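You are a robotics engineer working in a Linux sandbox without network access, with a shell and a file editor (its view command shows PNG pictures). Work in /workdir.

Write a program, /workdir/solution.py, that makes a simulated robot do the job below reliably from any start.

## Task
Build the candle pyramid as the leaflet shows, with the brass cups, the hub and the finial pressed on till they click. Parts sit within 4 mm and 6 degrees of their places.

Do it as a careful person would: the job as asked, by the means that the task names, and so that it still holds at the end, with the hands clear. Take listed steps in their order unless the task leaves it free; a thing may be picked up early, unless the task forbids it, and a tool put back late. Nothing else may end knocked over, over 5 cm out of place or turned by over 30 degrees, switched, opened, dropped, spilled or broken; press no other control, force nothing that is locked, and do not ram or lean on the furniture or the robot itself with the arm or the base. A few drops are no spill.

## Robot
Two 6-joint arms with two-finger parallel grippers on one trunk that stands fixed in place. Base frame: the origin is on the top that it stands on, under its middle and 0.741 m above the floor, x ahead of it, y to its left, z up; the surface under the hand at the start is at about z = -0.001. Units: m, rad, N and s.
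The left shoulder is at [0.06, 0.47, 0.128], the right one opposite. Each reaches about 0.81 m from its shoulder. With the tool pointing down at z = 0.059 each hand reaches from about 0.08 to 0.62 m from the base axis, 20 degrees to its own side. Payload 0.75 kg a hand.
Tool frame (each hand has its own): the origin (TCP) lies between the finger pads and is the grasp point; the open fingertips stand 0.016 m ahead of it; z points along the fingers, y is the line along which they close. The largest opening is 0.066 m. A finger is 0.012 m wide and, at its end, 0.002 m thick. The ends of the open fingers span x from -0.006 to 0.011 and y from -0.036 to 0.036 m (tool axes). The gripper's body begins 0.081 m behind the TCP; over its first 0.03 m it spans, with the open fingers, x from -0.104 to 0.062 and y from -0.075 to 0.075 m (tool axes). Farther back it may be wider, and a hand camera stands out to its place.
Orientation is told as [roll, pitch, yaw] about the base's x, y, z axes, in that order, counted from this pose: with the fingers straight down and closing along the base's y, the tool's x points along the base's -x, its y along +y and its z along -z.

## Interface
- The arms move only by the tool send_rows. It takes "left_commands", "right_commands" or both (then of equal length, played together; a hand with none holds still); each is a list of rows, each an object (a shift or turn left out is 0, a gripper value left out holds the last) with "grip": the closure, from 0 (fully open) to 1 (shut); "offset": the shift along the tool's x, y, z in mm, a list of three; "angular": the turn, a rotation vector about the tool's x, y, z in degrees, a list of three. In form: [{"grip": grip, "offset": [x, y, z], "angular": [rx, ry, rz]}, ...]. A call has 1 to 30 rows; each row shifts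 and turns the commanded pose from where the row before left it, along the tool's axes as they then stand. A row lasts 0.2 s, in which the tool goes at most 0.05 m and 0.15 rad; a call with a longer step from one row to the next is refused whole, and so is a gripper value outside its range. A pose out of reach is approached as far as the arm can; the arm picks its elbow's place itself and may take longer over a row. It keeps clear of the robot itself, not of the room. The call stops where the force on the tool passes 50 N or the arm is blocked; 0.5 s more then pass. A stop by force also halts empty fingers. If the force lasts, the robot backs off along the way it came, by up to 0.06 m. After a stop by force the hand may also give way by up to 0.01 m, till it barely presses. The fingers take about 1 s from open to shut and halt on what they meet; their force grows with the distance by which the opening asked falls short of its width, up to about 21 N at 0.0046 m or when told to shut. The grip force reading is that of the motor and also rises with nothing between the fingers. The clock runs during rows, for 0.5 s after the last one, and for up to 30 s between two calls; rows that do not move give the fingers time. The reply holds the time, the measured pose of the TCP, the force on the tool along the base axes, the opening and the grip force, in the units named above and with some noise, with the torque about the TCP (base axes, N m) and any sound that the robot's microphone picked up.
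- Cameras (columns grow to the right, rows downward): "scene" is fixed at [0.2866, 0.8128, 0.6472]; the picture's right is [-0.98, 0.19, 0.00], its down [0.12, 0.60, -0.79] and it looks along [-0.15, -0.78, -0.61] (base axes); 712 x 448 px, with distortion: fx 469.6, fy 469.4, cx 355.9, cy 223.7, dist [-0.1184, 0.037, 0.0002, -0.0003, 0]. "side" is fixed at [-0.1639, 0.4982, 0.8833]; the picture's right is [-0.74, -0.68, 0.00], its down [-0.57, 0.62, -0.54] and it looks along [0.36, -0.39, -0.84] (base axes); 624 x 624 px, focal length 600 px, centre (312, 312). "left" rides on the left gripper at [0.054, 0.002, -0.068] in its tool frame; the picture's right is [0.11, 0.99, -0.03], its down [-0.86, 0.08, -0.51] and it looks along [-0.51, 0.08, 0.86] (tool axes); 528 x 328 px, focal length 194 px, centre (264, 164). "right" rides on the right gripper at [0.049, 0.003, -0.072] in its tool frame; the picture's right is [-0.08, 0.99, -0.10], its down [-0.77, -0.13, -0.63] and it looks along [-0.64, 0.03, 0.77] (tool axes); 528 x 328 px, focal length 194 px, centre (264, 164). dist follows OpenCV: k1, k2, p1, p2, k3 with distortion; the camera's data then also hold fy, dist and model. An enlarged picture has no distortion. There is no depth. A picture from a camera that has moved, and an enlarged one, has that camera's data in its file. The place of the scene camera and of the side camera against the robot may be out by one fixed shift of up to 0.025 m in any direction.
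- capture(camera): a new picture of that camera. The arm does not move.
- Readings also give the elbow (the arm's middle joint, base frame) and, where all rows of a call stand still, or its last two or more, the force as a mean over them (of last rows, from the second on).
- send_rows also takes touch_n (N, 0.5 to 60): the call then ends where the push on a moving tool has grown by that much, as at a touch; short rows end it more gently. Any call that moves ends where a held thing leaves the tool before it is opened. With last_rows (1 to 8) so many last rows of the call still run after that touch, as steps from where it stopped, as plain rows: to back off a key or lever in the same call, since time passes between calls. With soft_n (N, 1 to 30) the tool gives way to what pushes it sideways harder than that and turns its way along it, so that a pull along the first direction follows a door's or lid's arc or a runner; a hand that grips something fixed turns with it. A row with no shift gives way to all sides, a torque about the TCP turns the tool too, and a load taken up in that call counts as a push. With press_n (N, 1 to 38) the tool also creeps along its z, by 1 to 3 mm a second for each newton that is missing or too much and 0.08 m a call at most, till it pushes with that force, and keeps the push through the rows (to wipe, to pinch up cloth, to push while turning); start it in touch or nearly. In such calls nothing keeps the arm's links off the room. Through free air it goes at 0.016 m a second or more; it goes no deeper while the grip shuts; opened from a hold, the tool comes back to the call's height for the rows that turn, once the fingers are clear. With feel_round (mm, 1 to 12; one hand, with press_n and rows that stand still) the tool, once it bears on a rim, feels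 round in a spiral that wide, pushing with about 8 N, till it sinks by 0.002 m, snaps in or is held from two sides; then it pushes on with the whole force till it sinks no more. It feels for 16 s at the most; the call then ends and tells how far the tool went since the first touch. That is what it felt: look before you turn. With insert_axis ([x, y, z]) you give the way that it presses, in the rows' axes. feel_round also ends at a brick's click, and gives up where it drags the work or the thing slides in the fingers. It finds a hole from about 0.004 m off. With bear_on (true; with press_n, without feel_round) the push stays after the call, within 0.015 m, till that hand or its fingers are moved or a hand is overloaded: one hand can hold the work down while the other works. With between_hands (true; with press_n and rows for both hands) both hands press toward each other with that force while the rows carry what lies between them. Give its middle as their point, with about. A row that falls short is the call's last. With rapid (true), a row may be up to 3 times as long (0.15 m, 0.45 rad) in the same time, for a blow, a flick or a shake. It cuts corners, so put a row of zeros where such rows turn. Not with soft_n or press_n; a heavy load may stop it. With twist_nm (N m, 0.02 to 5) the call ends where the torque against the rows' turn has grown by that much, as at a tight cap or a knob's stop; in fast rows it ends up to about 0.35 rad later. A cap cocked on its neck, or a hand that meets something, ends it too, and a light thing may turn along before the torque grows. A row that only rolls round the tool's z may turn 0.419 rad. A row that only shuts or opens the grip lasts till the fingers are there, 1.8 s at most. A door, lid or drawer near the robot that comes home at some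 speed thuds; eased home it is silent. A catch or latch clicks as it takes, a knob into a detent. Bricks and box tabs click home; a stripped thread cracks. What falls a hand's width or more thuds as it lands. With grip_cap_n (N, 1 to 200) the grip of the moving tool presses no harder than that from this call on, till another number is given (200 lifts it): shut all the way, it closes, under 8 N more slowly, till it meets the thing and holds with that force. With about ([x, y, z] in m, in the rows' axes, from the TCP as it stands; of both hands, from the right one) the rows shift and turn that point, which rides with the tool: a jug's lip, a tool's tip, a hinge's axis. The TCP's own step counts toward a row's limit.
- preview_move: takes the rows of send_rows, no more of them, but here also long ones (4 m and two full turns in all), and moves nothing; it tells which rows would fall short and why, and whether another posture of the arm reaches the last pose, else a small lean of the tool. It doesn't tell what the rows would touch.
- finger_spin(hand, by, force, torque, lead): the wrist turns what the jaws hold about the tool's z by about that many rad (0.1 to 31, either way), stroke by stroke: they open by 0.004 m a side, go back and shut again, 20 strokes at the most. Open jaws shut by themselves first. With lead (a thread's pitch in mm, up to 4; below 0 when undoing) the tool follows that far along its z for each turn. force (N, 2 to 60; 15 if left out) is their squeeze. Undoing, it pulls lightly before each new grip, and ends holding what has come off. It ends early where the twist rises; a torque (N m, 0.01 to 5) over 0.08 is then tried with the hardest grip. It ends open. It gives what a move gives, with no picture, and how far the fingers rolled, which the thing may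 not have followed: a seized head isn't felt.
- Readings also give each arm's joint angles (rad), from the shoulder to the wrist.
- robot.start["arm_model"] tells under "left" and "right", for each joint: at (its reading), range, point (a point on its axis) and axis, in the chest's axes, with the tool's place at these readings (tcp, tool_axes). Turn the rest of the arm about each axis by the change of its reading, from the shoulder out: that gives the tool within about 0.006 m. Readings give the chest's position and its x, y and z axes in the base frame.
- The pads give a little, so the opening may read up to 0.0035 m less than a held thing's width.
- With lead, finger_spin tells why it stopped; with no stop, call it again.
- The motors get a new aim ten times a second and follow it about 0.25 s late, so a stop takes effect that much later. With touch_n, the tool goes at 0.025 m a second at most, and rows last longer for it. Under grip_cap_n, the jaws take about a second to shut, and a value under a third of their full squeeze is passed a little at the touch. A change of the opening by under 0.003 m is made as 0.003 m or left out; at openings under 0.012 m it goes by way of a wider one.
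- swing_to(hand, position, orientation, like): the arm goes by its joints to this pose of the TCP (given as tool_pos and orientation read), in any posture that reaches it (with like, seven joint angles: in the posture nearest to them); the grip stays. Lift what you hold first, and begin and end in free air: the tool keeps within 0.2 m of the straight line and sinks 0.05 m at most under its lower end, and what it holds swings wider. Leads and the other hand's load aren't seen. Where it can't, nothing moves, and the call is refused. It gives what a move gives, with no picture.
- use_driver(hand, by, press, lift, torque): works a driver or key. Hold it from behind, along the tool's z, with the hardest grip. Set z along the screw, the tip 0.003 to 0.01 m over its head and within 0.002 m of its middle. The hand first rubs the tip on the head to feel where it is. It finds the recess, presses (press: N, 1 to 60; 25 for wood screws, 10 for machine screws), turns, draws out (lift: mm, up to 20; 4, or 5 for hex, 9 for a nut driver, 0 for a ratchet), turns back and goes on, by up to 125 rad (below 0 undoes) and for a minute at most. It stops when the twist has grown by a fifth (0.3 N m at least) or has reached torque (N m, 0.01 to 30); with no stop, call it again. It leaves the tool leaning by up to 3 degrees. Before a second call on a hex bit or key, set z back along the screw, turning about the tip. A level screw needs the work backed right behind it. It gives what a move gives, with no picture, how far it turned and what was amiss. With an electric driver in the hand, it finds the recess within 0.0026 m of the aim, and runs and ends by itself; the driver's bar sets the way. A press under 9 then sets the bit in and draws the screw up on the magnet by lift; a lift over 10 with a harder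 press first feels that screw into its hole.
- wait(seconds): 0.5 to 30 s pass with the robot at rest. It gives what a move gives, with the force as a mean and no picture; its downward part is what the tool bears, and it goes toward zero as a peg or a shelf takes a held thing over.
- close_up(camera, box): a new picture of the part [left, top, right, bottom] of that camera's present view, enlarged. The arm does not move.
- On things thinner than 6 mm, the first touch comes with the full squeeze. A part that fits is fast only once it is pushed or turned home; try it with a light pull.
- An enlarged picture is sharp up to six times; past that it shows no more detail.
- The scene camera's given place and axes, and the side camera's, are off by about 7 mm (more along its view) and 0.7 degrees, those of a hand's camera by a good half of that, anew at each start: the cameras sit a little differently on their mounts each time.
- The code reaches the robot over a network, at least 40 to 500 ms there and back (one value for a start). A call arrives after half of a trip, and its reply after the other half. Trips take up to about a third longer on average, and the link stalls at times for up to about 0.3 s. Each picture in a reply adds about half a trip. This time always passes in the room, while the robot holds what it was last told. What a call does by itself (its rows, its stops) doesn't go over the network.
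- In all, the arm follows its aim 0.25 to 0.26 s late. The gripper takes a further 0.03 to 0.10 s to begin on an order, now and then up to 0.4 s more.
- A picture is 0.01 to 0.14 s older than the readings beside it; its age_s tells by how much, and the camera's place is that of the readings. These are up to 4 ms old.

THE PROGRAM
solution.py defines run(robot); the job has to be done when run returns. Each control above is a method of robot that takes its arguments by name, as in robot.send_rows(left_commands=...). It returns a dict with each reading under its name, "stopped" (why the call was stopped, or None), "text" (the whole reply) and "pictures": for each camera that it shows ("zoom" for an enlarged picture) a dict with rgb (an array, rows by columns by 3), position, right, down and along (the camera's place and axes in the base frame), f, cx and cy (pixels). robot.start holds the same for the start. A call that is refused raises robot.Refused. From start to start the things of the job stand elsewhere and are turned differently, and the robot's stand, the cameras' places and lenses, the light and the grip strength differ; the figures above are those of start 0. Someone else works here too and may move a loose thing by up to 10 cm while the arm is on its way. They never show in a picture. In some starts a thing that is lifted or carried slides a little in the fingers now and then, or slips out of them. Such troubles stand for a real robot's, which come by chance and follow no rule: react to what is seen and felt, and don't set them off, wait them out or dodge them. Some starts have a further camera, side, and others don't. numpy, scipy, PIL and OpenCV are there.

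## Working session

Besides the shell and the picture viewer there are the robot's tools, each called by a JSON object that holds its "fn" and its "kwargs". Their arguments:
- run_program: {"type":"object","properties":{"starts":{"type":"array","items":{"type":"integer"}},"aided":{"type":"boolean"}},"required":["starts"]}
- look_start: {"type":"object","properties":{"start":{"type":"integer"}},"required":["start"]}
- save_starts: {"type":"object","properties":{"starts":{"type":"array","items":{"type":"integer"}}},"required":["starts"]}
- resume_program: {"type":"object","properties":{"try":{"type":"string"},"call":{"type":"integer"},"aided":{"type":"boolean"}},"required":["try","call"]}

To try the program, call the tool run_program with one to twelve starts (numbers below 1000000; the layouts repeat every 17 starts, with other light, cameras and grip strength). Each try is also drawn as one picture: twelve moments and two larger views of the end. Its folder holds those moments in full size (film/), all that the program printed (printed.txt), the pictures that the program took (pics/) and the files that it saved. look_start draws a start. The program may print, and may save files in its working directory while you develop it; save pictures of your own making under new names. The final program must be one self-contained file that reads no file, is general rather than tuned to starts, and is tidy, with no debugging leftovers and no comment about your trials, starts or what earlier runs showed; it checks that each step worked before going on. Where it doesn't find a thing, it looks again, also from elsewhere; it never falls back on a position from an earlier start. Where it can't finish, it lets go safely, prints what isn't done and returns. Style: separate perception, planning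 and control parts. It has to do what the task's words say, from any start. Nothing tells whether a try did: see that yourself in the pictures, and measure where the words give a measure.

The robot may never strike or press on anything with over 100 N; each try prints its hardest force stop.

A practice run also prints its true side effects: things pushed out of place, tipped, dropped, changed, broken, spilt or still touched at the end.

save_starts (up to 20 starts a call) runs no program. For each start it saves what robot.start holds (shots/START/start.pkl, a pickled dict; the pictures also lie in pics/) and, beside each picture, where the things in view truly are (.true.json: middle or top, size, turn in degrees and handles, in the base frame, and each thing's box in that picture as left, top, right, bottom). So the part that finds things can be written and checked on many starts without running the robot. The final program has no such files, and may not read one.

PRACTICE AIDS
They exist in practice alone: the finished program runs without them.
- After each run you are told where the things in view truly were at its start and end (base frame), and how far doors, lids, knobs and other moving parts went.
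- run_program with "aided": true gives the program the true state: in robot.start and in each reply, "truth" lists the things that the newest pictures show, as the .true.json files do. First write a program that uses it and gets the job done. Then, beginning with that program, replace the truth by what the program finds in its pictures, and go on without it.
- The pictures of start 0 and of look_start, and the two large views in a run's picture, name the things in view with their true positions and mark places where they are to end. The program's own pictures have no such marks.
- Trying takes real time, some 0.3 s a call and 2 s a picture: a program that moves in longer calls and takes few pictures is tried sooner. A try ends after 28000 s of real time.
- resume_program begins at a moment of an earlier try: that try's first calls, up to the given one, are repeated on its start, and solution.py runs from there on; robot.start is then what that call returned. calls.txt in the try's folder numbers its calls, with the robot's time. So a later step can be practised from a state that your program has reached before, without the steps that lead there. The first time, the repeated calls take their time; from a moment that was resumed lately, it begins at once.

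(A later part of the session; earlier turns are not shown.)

```bash
cd /workdir && wc -l src/*.py && cat mk.sh && cat src/a_*.py src/b_*.py src/c_*.py
```

```text
   150 src/a_geometry.py
   173 src/b_solids.py
   153 src/c_kit.py
    90 src/d_body.py
   195 src/e_belief.py
   221 src/f_pictures.py
   237 src/g_finding.py
   297 src/h_planning.py
   167 src/i_control.py
   158 src/j_job.py
   281 src/k_build.py
  2122 total
#!/bin/bash
# mk.sh final | mk.sh [extra dev files]
cd /workdir
if [ "$1" = final ]; then cat src/*.py > solution.py; else cat src/*.py dev/tail.py $(ls dev/tail2.py 2>/dev/null) "$@" > solution.py; fi
python -c "import ast;ast.parse(open('solution.py').read())"; wc -l solution.py
"""Builds the candle pyramid.

The hand cameras match models of the parts to their pictures. From these sightings the
program calibrates both arms and keeps a map of all things. One arm carries a part while
the other looks on from the side.

Lengths are millimetres of the kit at its nominal size, with the table top at z = 0; the
size of the robot in these units is one of the calibrated values. Poses are 4 x 4 matrices.
"""
import itertools
import math
from collections import namedtuple
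from contextlib import suppress
from dataclasses import dataclass
from functools import cached_property, partial

import cv2
import numpy as np
from scipy.spatial import ConvexHull
from scipy.spatial.transform import Rotation

DEG = math.pi / 180
UP = np.array([0.0, 0.0, 1.0])
norm = np.linalg.norm
dice = np.random.default_rng(0)


# ======================================================================================
# Geometry. A twist is a small motion: three shifts, then a rotation vector.
# ======================================================================================

def skew(v):
    return np.array([[0, -v[2], v[1]], [v[2], 0, -v[0]], [-v[1], v[0], 0]], float)


def turn(vector):
    result, angle = np.eye(4), norm(vector)
    if angle > 1e-12:
        k = skew(vector) / angle
        result[:3, :3] += math.sin(angle) * k + (1 - math.cos(angle)) * k @ k
    return result


def turn_about(axis, angle):
    """The turn, or stack of turns, about the axis with this index."""
    result = np.zeros(np.shape(angle) + (4, 4))
    i, j = (axis + 1) % 3, (axis + 2) % 3
    result[..., axis, axis] = result[..., 3, 3] = 1
    result[..., i, i] = result[..., j, j] = np.cos(angle)
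    result[..., j, i] = np.sin(angle)
    result[..., i, j] = -result[..., j, i]
    return result


turn_x, turn_y, turn_z = (partial(turn_about, axis) for axis in range(3))


def spins(count):
    return turn_z(np.arange(count) * 2 * math.pi / count)


def shift(x, y, z):
    return np.array([[1, 0, 0, x], [0, 1, 0, y], [0, 0, 1, z], [0, 0, 0, 1.0]])


def rise(z):
    return shift(0, 0, z)


def nudge(twist):
    result = turn(twist[3:])
    result[:3, 3] = twist[:3]
    return result


def twist_of(pose):
    r = pose[:3, :3]
    axis = np.array([r[2, 1] - r[1, 2], r[0, 2] - r[2, 0], r[1, 0] - r[0, 1]]) / 2
    sine, cosine = norm(axis), (r[0, 0] + r[1, 1] + r[2, 2] - 1) / 2
    if cosine < -0.99:
        axis = Rotation.from_matrix(r).as_rotvec()
    elif sine > 1e-12:
        axis *= math.atan2(sine, cosine) / sine
    return np.concatenate([pose[:3, 3], axis])


def inverse(pose):
    return np.linalg.inv(pose)


def apply(pose, points):
    """Moves points by a pose; a stack of poses gives a stack of point sets."""
    if pose.ndim == 2:
        return points @ pose[:3, :3].T + pose[:3, 3]
    return points @ pose[..., :3, :3].swapaxes(-1, -2) + pose[..., None, :3, 3]


def adjoint(pose):
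    """Carries a twist from the pose's own frame into the outer frame."""
    result = np.zeros((6, 6))
    result[:3, :3] = result[3:, 3:] = pose[:3, :3]
    result[:3, 3:] = skew(pose[:3, 3]) @ pose[:3, :3]
    return result


def doubt(mm, degrees, frame=np.eye(4)):
    """The covariance of a twist with these deviations along and about the frame's axes."""
    root = adjoint(frame) * np.r_[np.ones(3) * mm, np.full(3, DEG) * degrees]
    return root @ root.T


def unit(v):
    return v / (norm(v, axis=-1, keepdims=True) + 1e-12)


def angle_between(a, b):
    return math.acos(min(1.0, max(-1.0, float(unit(a) @ unit(b)))))


def turn_onto(a, b):
    """The shortest turn that brings direction a onto direction b."""
    return turn(unit(skew(a) @ b + [1e-9, 0, 0]) * angle_between(a, b))


def spread(a, b, step):
    """Evenly spaced points between a and b, without the ends."""
    count = max(1, int(round(norm(np.subtract(b, a)) / step)))
    return np.asarray(a) + np.outer((np.arange(count) + 0.5) / count, np.subtract(b, a))


def lattice(*axes):
    return np.stack(np.meshgrid(*axes, indexing="ij"), -1).reshape(-1, len(axes)).astype(float)


def first_in_cells(points, size):
    cells = np.floor(points / size).astype(np.int64) @ np.array([1, 1 << 16, 1 << 32])
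    return np.sort(np.unique(cells, return_index=True)[1])


def thinned(points, size):
    return points[first_in_cells(points, size)]


def scattered(points, count):
    """A few of the points, far apart from each other."""
    chosen, gaps = [], norm(points - points.mean(0), axis=1) + 1e6
    for _ in range(count):
        chosen.append(points[gaps.argmax()])
        gaps = np.minimum(gaps, norm(points - chosen[-1], axis=1))
    return np.array(chosen)


# ======================================================================================
# Solids. An edge sample is a row of point, tangent and the normals of the two faces that
# meet there.
# ======================================================================================

def ring_samples(centre, radius, first, second, step):
    count = max(12, int(2 * math.pi * radius / step))
    angles = np.arange(count) * 2 * math.pi / count
    out = np.stack([np.cos(angles), np.sin(angles), np.zeros(count)], 1)
    return np.hstack([centre + radius * out, np.cross(UP, out),
                      first[0] * out + first[1] * UP, second[0] * out + second[1] * UP])


def line_samples(a, b, first, second, step):
    points = spread(a, b, step)
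    return np.hstack([points, np.tile(np.r_[unit(b - a), first, second], (len(points), 1))])


class Turned:
    """A round solid, given by its (radius, height) profile from the bottom up."""

    def __init__(self, profile, step=1.0):
        self.profile = np.array([(0, profile[0][1]), *profile, (0, profile[-1][1])], float)
        self.run = np.diff(self.profile, axis=0)
        normals = unit(self.run[:, ::-1] * [1, -1])
        self.edges = np.vstack([np.zeros((0, 12))] + [
            ring_samples(z * UP, r, below, above, step)
            for (r, z), below, above in zip(self.profile[1:], normals, normals[1:])
            if r > 1 and below @ above < 0.999])
        self.flank = np.array([(*point, *n) for a, b, n in zip(self.profile, self.profile[1:], normals)
                               if n[0] > 0.2 for point in spread(a, b, step)])

    def outline(self, eye):
        x, y, height = eye
        r, z, out, climb = self.flank.T
        cosine = (r - climb / out * (height - z)) / (math.hypot(x, y) + 1e-9)
        r, z, out, climb, cosine = (np.tile(v[abs(cosine) < 1], 2) for v in (r, z, out, climb, cosine))
        angles = math.atan2(y, x) + np.arccos(cosine) * np.repeat([1, -1], len(r) // 2)
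        c, s = np.cos(angles), np.sin(angles)
        sides = np.stack([r * c, r * s, z, -climb * c, -climb * s, out,
                          out * c, out * s, climb, out * c, out * s, climb], 1)
        return np.vstack([self.edges, sides])

    def hides(self, points, eye, margin):
        tall = self.run[:, 1] > 1e-6
        (r0, z0), (dr, dz) = self.profile[:-1][tall].T, self.run[tall].T
        ray = eye - points
        climb = np.where(abs(ray[:, 2:]) < 1e-6, 1e-6, ray[:, 2:])
        enter, leave = (z0 - margin - points[:, 2:]) / climb, (z0 + dz + margin - points[:, 2:]) / climb
        low, high = np.maximum(np.minimum(enter, leave), 0), np.minimum(np.maximum(enter, leave), 1)
        radius, growth = r0 + margin + dr / dz * (points[:, 2:] - z0), dr / dz * climb
        a = (ray[:, :2] ** 2).sum(1)[:, None] - growth ** 2
        b = (ray[:, :2] * points[:, :2]).sum(1)[:, None] - radius * growth
        c = (points[:, :2] ** 2).sum(1)[:, None] - radius ** 2
        nearest = np.clip(-b / np.maximum(a, 1e-9), low, high)
        inside = np.minimum.reduce([(a * t + 2 * b) * t + c for t in (low, high, nearest)]) < 0
        return (inside & (low < high)).any(1)

    def distance(self, points):
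        r, z = np.hypot(points[:, 0], points[:, 1]), points[:, 2]
        dr, dz = r[:, None] - self.profile[:-1, 0], z[:, None] - self.profile[:-1, 1]
        t = np.clip((dr * self.run[:, 0] + dz * self.run[:, 1]) / ((self.run ** 2).sum(1) + 1e-9), 0, 1)
        gap = np.sqrt(((dr - t * self.run[:, 0]) ** 2 + (dz - t * self.run[:, 1]) ** 2).min(1))
        inside = r < np.interp(z, self.profile[1:-1, 1], self.profile[1:-1, 0], -1, -1)
        return np.where(inside, -gap, gap)

    def skin(self, step):
        levels = [self.profile[1:-1]] + [spread(a, a + run, step) for a, run in zip(self.profile, self.run)
                                         if norm(run) > step]
        return np.vstack([ring_samples(z * UP, r, (0, 0), (0, 0), step)[:, :3]
                          for r, z in np.vstack(levels)])


class Block:
    """A convex solid, given by its corners."""

    def __init__(self, corners, step=1.0):
        self.corners = np.array(corners, float)
        hull = ConvexHull(self.corners)
        self.triangles = self.corners[hull.simplices]
        self.faces = np.unique(hull.equations.round(5), axis=0)
        normals = hull.equations[:, :3]
        self.lines = [(*self.corners[np.delete(hull.simplices[i], k)], normals[i], normals[j])
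                      for i, others in enumerate(hull.neighbors) for k, j in enumerate(others)
                      if j > i and normals[i] @ normals[j] < 0.9999]
        self.edges = np.vstack([line_samples(*line, step) for line in self.lines])

    def outline(self, eye):
        return self.edges

    def hides(self, points, eye, margin):
        height = points @ self.faces[:, :3].T + self.faces[:, 3] - margin
        slope = (eye - points) @ self.faces[:, :3].T
        slope[abs(slope) < 1e-9] = 1e-9
        crossing = -height / slope
        return np.where(slope < 0, crossing, 0).max(1, initial=0) < np.where(slope > 0, crossing, 1).min(1, initial=1)

    def distance(self, points):
        return (points @ self.faces[:, :3].T + self.faces[:, 3]).max(1)

    def skin(self, step):
        rims = [spread(a, b, step) for a, b, _, _ in self.lines]
        faces = [spread(a, end, step) for a, b, c in self.triangles for end in spread(b, c, step)]
        return np.vstack([self.corners, thinned(np.vstack(rims + faces), step)])


def box(xs, ys, zs, step=1.0):
    return Block(lattice(xs, ys, zs), step)


def round_hole(x, y, z, radius, facing=1):
    return ring_samples(np.array([x, y, z], float), radius, (0, facing), (-1, 0), 0.8)


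def square_hole(pose, half):
    corners = apply(pose, np.array([(1, 1, 0), (-1, 1, 0), (-1, -1, 0), (1, -1, 0)]) * float(half))
    return np.vstack([line_samples(a, b, UP, unit(pose[:3, 3] - (a + b) / 2), 0.8)[1:-1]
                      for a, b in zip(corners, np.roll(corners, -1, 0))])


RIM, CREASE, HOLE = range(3)


class Shape:
    """Solids and hole mouths that move as one. `bulk` takes up room but is not looked for."""

    def __init__(self, solids, holes=(), bulk=(), grain=5.0):
        self.solids, self.volumes, self.grain = solids, [*solids, *bulk], grain
        self.holes = np.vstack([np.zeros((0, 12)), *holes])
        self.skin = np.vstack([solid.skin(grain) for solid in self.volumes])
        self.centre = (self.skin.min(0) + self.skin.max(0)) / 2
        self.extent = self.skin.max(0) - self.centre
        self.radius = norm(self.skin - self.centre, axis=1).max()

    def distance(self, points):
        return np.minimum.reduce([solid.distance(points) for solid in self.volumes])

    def hides(self, points, eye, margin):
        """Which of the points the shape hides from the eye."""
        hidden = np.zeros(len(points), bool)
        ray, offset = eye - points, self.centre - points
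        t = np.clip((ray * offset).sum(1) / (ray ** 2).sum(1), 0, 1)
        near = np.flatnonzero(norm(offset - t[:, None] * ray, axis=1) < self.radius + margin + 1)
        if len(near):
            for solid in self.solids:
                hidden[near] |= solid.hides(points[near], eye, margin)
        return hidden

    def edges(self, eye, spacing):
        """The edges seen from the eye, no denser than the angle `spacing`.

        Gives their points, the normals of their planes of sight and their sorts.
        """
        rows = np.vstack([solid.outline(eye) for solid in self.solids] + [self.holes])
        sight = unit(eye - rows[:, :3])
        first, second = (sight * rows[:, 6:9]).sum(1), (sight * rows[:, 9:]).sum(1)
        sharp = (rows[:, 6:9] * rows[:, 9:]).sum(1) < 0.85
        sorts = np.where(np.minimum(first, second) > 1e-4, CREASE, RIM)
        sorts[len(rows) - len(self.holes):] = HOLE
        normals = np.cross(sight, rows[:, 3:6])
        seen = np.where(sorts == HOLE, first > 0.15, np.maximum(first, second) > -1e-4)
        seen &= (sorts != CREASE) | (sharp & (np.minimum(first, second) > 0.12))
        keep = np.flatnonzero(seen & (norm(normals, axis=1) > 0.1))
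        keep = keep[first_in_cells(rows[keep, :3], spacing * norm(eye - self.centre) / 2)]
        keep = keep[~self.hides(rows[keep, :3] + 0.3 * sight[keep], eye, -0.04)]
        keep = keep[np.argsort(sorts[keep] == CREASE, kind="stable")]
        keep = keep[first_in_cells(sight[keep], spacing)]
        return rows[keep, :3], unit(normals[keep]), sorts[keep]


Body = namedtuple("Body", "owner shape pose")


# ======================================================================================
# The kit. A part's frame lies at the end that goes into its seat, with z up as built.
# ======================================================================================

WARM, RED, GREY, WHITE = range(4)
ROUND = 24
TRAY_HEIGHT = 17.5
BASE_HEIGHT, PIN_TOP, SHAFT_TOP, PILLAR_TOP, PEG = 16, 64, 145, 139, 12
HUB_HEIGHT, HUB_TOP, CUP_TOP = 18, 36, 27
PILLAR_HOLES = [(-60, 0), (60, 0)]
CUP_HOLES = list(itertools.product((-56.2, 56.2), repeat=2))
VANE_HOLES = spins(6) @ shift(18, 0, HUB_HEIGHT)
VANE_DROOP = rise(PEG / 2) @ turn_y(3.4 * DEG) @ rise(-PEG / 2)

# Where the fingers take a part: along its y axis, rolled about x. A tight pinch needs less room but a surer aim.
Pinch = namedtuple("Pinch", "x z width cost tight roll", defaults=[0.0, False, 0])
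# Where the fingertips, this far apart, press a part home.
Crown = namedtuple("Crown", "z gap")


@dataclass(eq=False)
class Kind:
    """One sort of thing. `push` is how hard it may be pushed home while pinched, before it would slip."""
    name: str
    colour: int
    shape: Shape
    count: int = 1
    symmetry: int = ROUND
    pinches: tuple = ()
    stowed: tuple = ()
    reversible: bool = False
    crown: Crown = None
    clicks: bool = False
    push: float = 9

    @cached_property
    def filling(self):
        """Points all through the solids."""
        points = self.shape.centre + self.shape.extent * np.random.default_rng(0).uniform(-1, 1, (100000, 3))
        return points[np.any([solid.distance(points) < 0 for solid in self.shape.solids], 0)][:8000]

    def rests(self, wobble):
        """The poses in which it stays put on level ground when tipped by so many degrees."""
        skin = self.shape.skin - self.filling.mean(0)
        faces, wobbles = ConvexHull(skin).equations, (spins(12) @ turn_y(wobble * DEG))[:, :3, 2]
        found = []
        for down, height in zip(faces[:, :3], -faces[:, 3]):
            stands = (faces @ np.r_[height * down, 1]).max() < 1e-6
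            if stands and (skin @ apply(turn_onto(UP, down), wobbles).T).max(0).min() > height:
                if self.symmetry > 2:
                    down = np.array([math.hypot(*down[:2]), 0, down[2]])
                if all(angle_between(down, other) > 12 * DEG for other in found):
                    found.append(down)
        return [self.grounded(turn_onto(down, -UP)) for down in found]

    def grounded(self, pose):
        return rise(-apply(pose, self.shape.skin)[:, 2].min()) @ pose

    @cached_property
    def firm_rests(self):
        return self.rests(12)

    @cached_property
    def poses(self):
        """The ways it may be met with, short of a shift and turn on the table."""
        loose = [rise(ground) @ rest for rest in self.rests(2) for ground in (0, TRAY_HEIGHT)] if self.pinches else []
        return [*self.stowed, *loose]


def vane_shape():
    peg = Block([(x * half, y * half, z) for half, z in ((2, 0), (3, 1.5), (3, PEG)) for x in (-1, 1) for y in (-1, 1)])
    blade = np.array([(x, y * half, z) for x, half in ((30, 8), (80, 21), (92.2, 16))
                      for y in (-1, 1) for z in (-1, 1)])
    return Shape([peg, box((-4.7, 34), (-4.9, 4.9), (PEG, 24)), Block(apply(rise(18.5) @ turn_x(28 * DEG), blade))])


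def pillar_shape():
    half = [(3.7, 0), (5, 2), (5, PEG), (8, PEG), (8, 24), (6.2, 28.5), (8, 33), (8, 51), (7, 59)]
    return Shape([Turned([*half, (8, PILLAR_TOP / 2), *[(r, PILLAR_TOP - z) for r, z in half[::-1]]])])


def base_shape():
    corners = apply(spins(8) @ turn_z(22.5 * DEG), np.array([(113.65, 0, 0), (113.65, 0, BASE_HEIGHT)]))
    holes = [round_hole(*at, BASE_HEIGHT, 5.3) for at in PILLAR_HOLES]
    holes += [round_hole(*at, BASE_HEIGHT, 4.3) for at in CUP_HOLES]
    pin = Turned([(2.5, BASE_HEIGHT), (2.5, PIN_TOP - 1), (1.5, PIN_TOP)])
    return Shape([Block(corners.reshape(-1, 3), 1.5), pin], holes, grain=12)


BASE = Kind("base", WARM, base_shape(), symmetry=2, stowed=(rise(0),))
TURNTABLE = Kind(
    "turntable", WARM,
    Shape([Turned([(42, 0), (42, 7), (41, 8), (8, 8), (8, 60), (6, 64), (3, 64), (3, 144), (2, SHAFT_TOP)])],
          bulk=[Turned([(39, 8), (39, 20), (31, 44)])], grain=8),
    pinches=(Pinch(0, 100, 6), Pinch(0, 122, 6, 0.3), Pinch(0, 78, 6, 0.3)))
PILLAR = Kind(
    "pillar", WARM, pillar_shape(), count=2, reversible=True, stowed=(rise(5.5),),
    pinches=(Pinch(0, 122, 16), Pinch(0, 98, 16, 0.3), Pinch(0, 70, 16, 1.0)))
BEAM = Kind(
    "beam", WARM,
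    Shape([box((-73, 73), (-11, 11), (0, PEG))],
          [round_hole(x, 0, z, radius + wider, facing) for x, radius in ((-60, 5.25), (0, 4), (60, 5.25))
           for z, wider, facing in ((PEG, 0, 1), (0, 1.5, -1))]),
    symmetry=2, stowed=(rise(9) @ turn_y(7 * DEG), rise(16) @ turn_y(13 * DEG)),
    pinches=(Pinch(0, 8.5, 22), Pinch(22, 8.5, 22, 0.6), Pinch(-22, 8.5, 22, 0.6)))
CUP = Kind(
    "cup", WARM,
    Shape([Turned([(2.9, 0), (4, 1.5), (4, 9), (11, 9), (15, 12), (15, 13), (9.85, 13), (9.85, CUP_TOP)], 0.7)],
          [round_hole(0, 0, CUP_TOP, 8.5)]),
    count=4, stowed=(rise(9.4),), crown=Crown(CUP_TOP, 15), clicks=True, push=24,
    pinches=(Pinch(0, 23, 19.7), Pinch(0, 23.5, 19.7, 0.6, tight=True), Pinch(0, 12.5, 30, 1.2, tight=True)))
CANDLE = Kind(
    "candle", RED, Shape([Turned([(5.8, 0), (7, 2), (7, 58), (2, 68.5)])], bulk=[Turned([(1, 68.5), (1, 75.5)])]),
    count=4, stowed=(rise(4.9),), pinches=(Pinch(0, 52, 14), Pinch(0, 38, 14, 0.4)))
HUB = Kind(
    "hub", WARM,
    Shape([Turned([(27, 0), (27, HUB_HEIGHT), (3, HUB_HEIGHT), (3, HUB_TOP - 1), (2.3, HUB_TOP)])],
          [square_hole(pose, 3.2) for pose in VANE_HOLES] + [round_hole(0, 0, 0, 3.3, -1)]),
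    symmetry=6, crown=Crown(HUB_HEIGHT, 16), clicks=True, push=24, pinches=(Pinch(0, 11, 54), Pinch(0, 13, 54, 0.3)))
VANE = Kind(
    "vane", WARM, vane_shape(), count=6, symmetry=1, stowed=(rise(23.3) @ VANE_DROOP,), crown=Crown(24, 0),
    pinches=(Pinch(14, 20, 10), Pinch(21, 20, 10, 0.2), Pinch(7, 20, 10, 0.5, tight=True),
             Pinch(21, 18, 12, 1.5, tight=True, roll=90)))
FINIAL = Kind(
    "finial", RED,
    Shape([Turned([(8.5, 0), (8.5, 16), (6.5, 20), (9, 27), (7.5, 34), (0.1, 47)], 0.7)], [round_hole(0, 0, 0, 4.5, -1)]),
    crown=Crown(40, 8), clicks=True, push=11,
    pinches=(Pinch(0, 27.5, 18), Pinch(0, 27.5, 18, 1, tight=True), Pinch(0, 23.5, 47, 2, tight=True, roll=90)))
TRAY = Kind(
    "tray", GREY, Shape([box((-144.5, 144.5), (-114.6, 114.6), (0, TRAY_HEIGHT), 3)], grain=25),
    count=2, symmetry=2, stowed=(rise(0),))
RACK = Kind("vane rack", None, Shape([box((3, 133), (-27, 27), (TRAY_HEIGHT, 34), 3)], grain=25))
ROTOR_SWEEP = Shape([Turned([(111, 8), (111, 34)], 20)], grain=35)

# The steps of the leaflet: which parts go where on which host, and how deep they slide in.
Step = namedtuple("Step", "kind host places depth")
STEPS = (
    Step(TURNTABLE, BASE, [rise(21.6)], PIN_TOP - 21.6),
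    Step(PILLAR, BASE, [shift(*at, BASE_HEIGHT - PEG) for at in PILLAR_HOLES], PEG),
    Step(BEAM, BASE, [rise(BASE_HEIGHT + PILLAR_TOP - 2 * PEG)], 35.6),
    Step(CUP, BASE, [shift(*at, BASE_HEIGHT - 9) for at in CUP_HOLES], 9),
    Step(CANDLE, CUP, [rise(13)], CUP_TOP - 13),
    Step(HUB, TURNTABLE, [rise(SHAFT_TOP - 14)], 14),
    Step(VANE, HUB, VANE_HOLES @ rise(-PEG), PEG),
    Step(FINIAL, HUB, [rise(HUB_HEIGHT)], HUB_TOP - HUB_HEIGHT))


def leaflet_kind(size):
    """The leaflet is an A3 sheet whatever the size of the kit."""
    sheet = box((0, 3), (-210 * size, 210 * size), (0, 297 * size), 4)
    return Kind("leaflet", WHITE, Shape([sheet], grain=25), symmetry=1, stowed=(rise(3) @ turn_y(30 * DEG),))
```

```bash
cd /workdir && cat src/d_*.py src/e_*.py
```

```text
# ======================================================================================
# The robot's body, in its own millimetres.
# ======================================================================================

SIDES = {"left": 1, "right": -1}
JOINT_AXES = (2, 1, 1, 2, 1, 2)
JOINT_PLACES = np.array([(0, 0, 0), (0, 0, 0), (59.6, 0, 300), (0, 0, 200), (0, 0, 100), (0, 0, 199.7)])
JOINT_RANGE = np.array([(-2.4, -1.5, 0.5, -2.2, 0.3, -2.9), (2.4, 1.15, 2.95, 2.2, 2.15, 2.9)])
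JOINT_RESERVE = np.array([(-0.3, -0.2, -0.2, -0.3, -0.15, -0.14), (0.3, 0.07, 0.15, 0.3, 0.05, 0.14)])
FINGERS_DOWN = turn_y(math.pi)
PINCH_POINT = np.array([2.5, 0, 11])
TIP_CORNERS = np.array([(-3.5, 0, 16), (8.5, 0, 16)])
FULL_GAP = 66


def finger_shape(sign):
    sections = ((16.5, (-6, 11), (0, 2.5)), (-35, (-24, 24), (4.5, 26)), (-50, (-27, 27), (5.5, 27)),
                (-72, (-19, 19), (5.5, 28)))
    return Shape([Block([(x, sign * y, z) for z, xs, ys in sections for x in xs for y in ys], 20)], grain=7)


FINGERS = {sign: finger_shape(sign) for sign in (1, -1)}
PALM = Shape([box((-18, 26), (-75, 75), (-96, -72), 20), box((-40, 15), (-20, 20), (-135, -96), 20),
              box((18, 64), (-14, 14), (-92, -64), 20), box((-112, -40), (-23, 23), (-134, -92), 20),
              Turned([(45, -215), (45, -135)], 20)], grain=18)
FOREARM = Shape([Turned([(42, -30), (42, 300)], 20)], grain=35)
UPPER_ARM = Shape([box((-35, 35), (-45, 45), (0, 325), 20)], grain=35)
FOOT = Shape([Turned([(75, -140), (75, -45), (62, -45), (62, 45)], 20)], grain=35)
PLATE = Shape([box((-105, 105), (-105, 215), (-140, -121), 20), Turned([(100, -140), (100, -112)], 20)], grain=35)
MAST = Shape([Turned([(55, 0), (55, 130), (35, 150), (20, 400)], 20), box((-400, 0), (-55, 55), (0, 900), 200)], grain=200)
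GUARD_RADIUS, GUARD_TOP = 114, -37


def shoulder_of(side):
    return np.array([60, 470 * SIDES[side], 128.0])


def link_poses(joints, size=1.0):
    """The pose of each link against the shoulder; the last one is the tool's."""
    poses = []
    for i, (axis, place) in enumerate(zip(JOINT_AXES, JOINT_PLACES)):
        step = turn_about(axis, joints[..., i])
        step[..., :3, 3] = place * size
        poses.append(poses[-1] @ step if poses else step)
    return poses


def joints_for(tool, size=1.0):
    """The joint angles that give these tool poses against the shoulder; beyond reach, those of the stretched arm."""
    wrist = tool[..., :3, 3] / size - JOINT_PLACES[5, 2] * tool[..., :3, 2]
    upper, lower, span = norm(JOINT_PLACES[2]), JOINT_PLACES[3:5, 2].sum(), norm(wrist, axis=-1)
    crook = math.atan2(JOINT_PLACES[2, 0], JOINT_PLACES[2, 2])
    span = np.clip(span, 10, upper + lower - 1e-3)
    waist = np.arctan2(wrist[..., 1], wrist[..., 0])
    shoulder = (np.arctan2(norm(wrist[..., :2], axis=-1), wrist[..., 2]) - crook
                - np.arccos((upper ** 2 + span ** 2 - lower ** 2) / (2 * upper * span)))
    elbow = crook + np.arccos((span ** 2 - upper ** 2 - lower ** 2) / (2 * upper * lower))
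    rest = (turn_z(waist) @ turn_y(shoulder + elbow)).swapaxes(-1, -2) @ tool
    return np.stack([waist, shoulder, elbow, np.arctan2(rest[..., 1, 2], rest[..., 0, 2]),
                     np.arccos(np.clip(rest[..., 2, 2], -1, 1)), np.arctan2(rest[..., 2, 1], -rest[..., 2, 0])], -1)


def in_range(joints, reserve=0.0):
    low, high = JOINT_RANGE + reserve * JOINT_RESERVE
    wrist_reach = 59.6 * np.cos(joints[..., 1]) + 300 * (np.sin(joints[..., 1]) + np.sin(joints[..., 1] + joints[..., 2]))
    return ((joints > low) & (joints < high)).all(-1) & (wrist_reach > 115 - 25 * reserve)


def guard_room(joints, gap):
    """How far the hand is from the drum round the arm's foot that the robot keeps it out of."""
    skin = np.vstack([PALM.skin] + [finger.skin + (0, sign * gap / 2, 0) for sign, finger in FINGERS.items()])[::3]
    x, y, z = np.moveaxis(apply(link_poses(joints)[-1], skin), -1, 0)
    return np.maximum(np.hypot(x, y) - GUARD_RADIUS, z - GUARD_TOP).min(-1)


def read_tool(reply, side):
    """The tool's pose against its shoulder, as the motors tell it."""
    roll, pitch, yaw = reply[f"{side}_orientation"]
    place = 1000 * np.array(reply[f"{side}_tool_pos"]) - shoulder_of(side)
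    return shift(*place) @ turn_z(yaw) @ turn_y(pitch) @ turn_x(roll) @ FINGERS_DOWN


def read_camera(data, side):
    """A hand camera's pose against its shoulder, as the motors tell it."""
    left, _, right = np.linalg.svd(np.array([data["right"], data["down"], data["along"]]).T)
    pose = shift(*(1000 * np.array(data["position"]) - shoulder_of(side)))
    pose[:3, :3] = left @ right
    return pose


# ======================================================================================
# Perception: one joint estimate of the arms' calibration and of where everything is.
# ======================================================================================

PICTURE_JITTER = np.repeat([0.2, 0.06 * DEG], 3)

Sighting = namedtuple("Sighting", "thing picture seen rows offset")


class Belief:
    """A Gaussian prior over all unknowns, and the sightings that are not yet folded into it."""

    def __init__(self):
        self.unknowns, self.sightings = [], []
        self.drift, self.prior = np.zeros(0), np.zeros((0, 0))
        self.covariance = self.prior

    def commit(self):
        for unknown in self.unknowns:
            unknown.anchor = unknown.value
        self.sightings, self.drift, self.prior = [], 0 * self.drift, self.covariance

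    def enrol(self, unknown, covariance):
        self.commit()
        slot = slice(len(self.drift), len(self.drift) + len(covariance))
        self.unknowns.append(unknown)
        self.drift = np.zeros(slot.stop)
        self.prior = self.covariance = np.pad(self.prior, (0, len(covariance)))
        self.prior[slot, slot] = covariance
        return slot

    def learn(self, sightings):
        """Solves for all unknowns, and for a small error in the pose of each picture."""
        self.sightings += sightings
        pictures = list(dict.fromkeys(sighting.picture for sighting in self.sightings))
        count = len(self.drift)
        state = np.r_[self.drift, np.zeros(6 * len(pictures))]
        stiffness = np.eye(len(state))
        stiffness[:count, :count] = inverse(self.prior)
        for step in range(4):
            normal, pull = stiffness.copy(), -stiffness @ state
            for thing, picture, seen, rows, offset in self.sightings:
                expected = inverse(picture.pose()) @ thing.pose(picture.posture)
                jitter = count + 6 * pictures.index(picture) + np.arange(6)
                slope = np.zeros((6, len(state)))
                slope[:, :count] = rows @ thing.jacobian_in(picture)
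                slope[:, jitter] = rows @ adjoint(inverse(expected)) * PICTURE_JITTER
                misfit = offset - rows @ twist_of(inverse(seen) @ expected) - slope[:, jitter] @ state[jitter]
                weight = 1 / (1 + misfit @ misfit / 12) if step > 1 else 1
                normal += weight * slope.T @ slope
                pull += weight * slope.T @ misfit
            state += np.linalg.solve(normal, pull)
            self.drift = state[:count]
            for unknown in self.unknowns:
                unknown.update()
        covariance = inverse(normal)[:count, :count]
        self.covariance = (covariance + covariance.T) / 2


class Unknown:
    def __init__(self, belief, value, covariance):
        self.belief, self.anchor, self.value = belief, value, value
        self.slot = belief.enrol(self, covariance)

    def update(self):
        self.value = self.anchor + self.belief.drift[self.slot]

    def loosen(self, covariance):
        """Allows that it has changed by about this much."""
        self.belief.commit()
        self.belief.prior[self.slot, self.slot] += covariance


class Frame(Unknown):
    """A pose against a parent: another frame, an arm's tool or, with None, the table."""

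    def __init__(self, belief, parent, value, covariance):
        super().__init__(belief, value, covariance)
        self.parent = parent

    def update(self):
        self.value = self.anchor @ nudge(self.belief.drift[self.slot])

    def pose(self, posture=None):
        return self.parent.pose(posture) @ self.value if self.parent else self.value

    def jacobian(self, posture):
        result = self.parent.jacobian(posture) if self.parent else np.zeros((6, len(self.belief.drift)))
        result[:, self.slot] = adjoint(self.pose(posture))
        return result

    def jacobian_in(self, picture):
        """How the unknowns move this frame against the picture's camera, in its own axes."""
        change = self.jacobian(picture.posture) - picture.chain.camera.jacobian(picture.posture)
        return adjoint(inverse(self.pose(picture.posture))) @ change

    def put(self, parent, pose, covariance):
        """Forgets what was known and starts anew from this pose, riding on this parent."""
        self.belief.commit()
        self.parent = parent
        self.anchor = self.value = inverse(parent.pose()) @ pose if parent else pose
        self.belief.prior[self.slot, :] = self.belief.prior[:, self.slot] = 0
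        self.loosen(covariance)


class Thing(Frame):
    seat, pinch, lost, setbacks = None, None, False, 0

    def __init__(self, belief, kind):
        super().__init__(belief, None, np.eye(4), doubt(1, 1))
        self.kind, self.lost = kind, True

    def put(self, parent, pose, covariance):
        super().put(parent, pose, covariance)
        self.lost = False

    def centre(self):
        return apply(self.pose(), self.kind.shape.centre)

    def skin(self):
        return apply(self.pose(), self.kind.shape.skin)

    def stir(self, mm, degrees):
        """Allows that it has moved by about this much along and about the table's axes."""
        self.loosen(level_doubt(self.kind, self.pose(), mm, degrees))

    def body(self):
        return Body(self, self.kind.shape, self.pose())


def level_doubt(kind, pose, mm, degrees):
    """Deviations along and about the table's axes at the thing's centre."""
    return doubt(mm, degrees, inverse(pose) @ shift(*apply(pose, kind.shape.centre)))


class Chain:
    """An arm as it truly stands. A posture gives the joint readings and finger gap of each chain."""

    def __init__(self, belief, side, size, start):
        self.belief, self.side, self.scale = belief, side, size
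        self.read(start)
        self.lens, self.gain = start["pictures"][side], np.ones(3, np.float32)
        self.bracket = inverse(read_tool(start, side)) @ read_camera(self.lens, side)
        self.mount = Frame(belief, None, np.eye(4), doubt((7, 7, 9), 0.6))
        self.offsets = Unknown(belief, np.zeros(6), np.diag(np.square([0.025, 0.025, 0.025, 0.06, 0.05, 0.06])))
        self.camera = Frame(belief, self, self.bracket, doubt(5, 0.5))

    def read(self, reply):
        self.joints = joints_for(read_tool(reply, self.side))
        self.gap = 1000 * reply[f"{self.side}_finger_gap"]

    @property
    def size(self):
        return self.scale.value[0]

    def shoulder(self):
        return shift(*self.size * shoulder_of(self.side)) @ self.mount.value

    def links(self, joints):
        shoulder = self.shoulder()
        return [shoulder @ pose for pose in link_poses(joints + self.offsets.value, self.size)]

    def tool(self, joints):
        return self.links(joints)[-1]

    def pose(self, posture=None):
        return self.tool(posture[self][0] if posture else self.joints)

    def solve(self, tool):
        return joints_for(inverse(self.shoulder()) @ tool, self.size) - self.offsets.value

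    def screws(self, joints, point):
        """How each joint shifts this point of the hand and turns the hand."""
        links = np.array(self.links(joints))
        axes = links[range(6), :3, JOINT_AXES]
        return np.hstack([np.cross(axes, point - links[:, :3, 3]), axes]).T

    def jacobian(self, posture):
        result = np.zeros((6, len(self.belief.drift)))
        result[:, self.mount.slot] = adjoint(self.shoulder())
        result[:, self.offsets.slot] = self.screws(posture[self][0], np.zeros(3))
        result[:3, self.scale.slot] = self.pose(posture)[:3, 3:] / self.size
        return result

    def bodies(self, joints, gap):
        """Fingers, palm, forearm and upper arm; their poses include the robot's size."""
        links, grow = self.links(joints), np.diag([self.size] * 3 + [1])
        fingers = [Body(self, shape, links[5] @ grow @ shift(0, sign * gap / 2, 0)) for sign, shape in FINGERS.items()]
        return fingers + [Body(self, shape, links[i] @ grow) for shape, i in ((PALM, 5), (FOREARM, 2), (UPPER_ARM, 1))]

    def stand(self):
        pose = self.shoulder() @ turn_z(math.pi * (SIDES[self.side] < 0)) @ np.diag([self.size] * 3 + [1])
        return [Body(None, FOOT, pose), Body(None, PLATE, pose)]
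```

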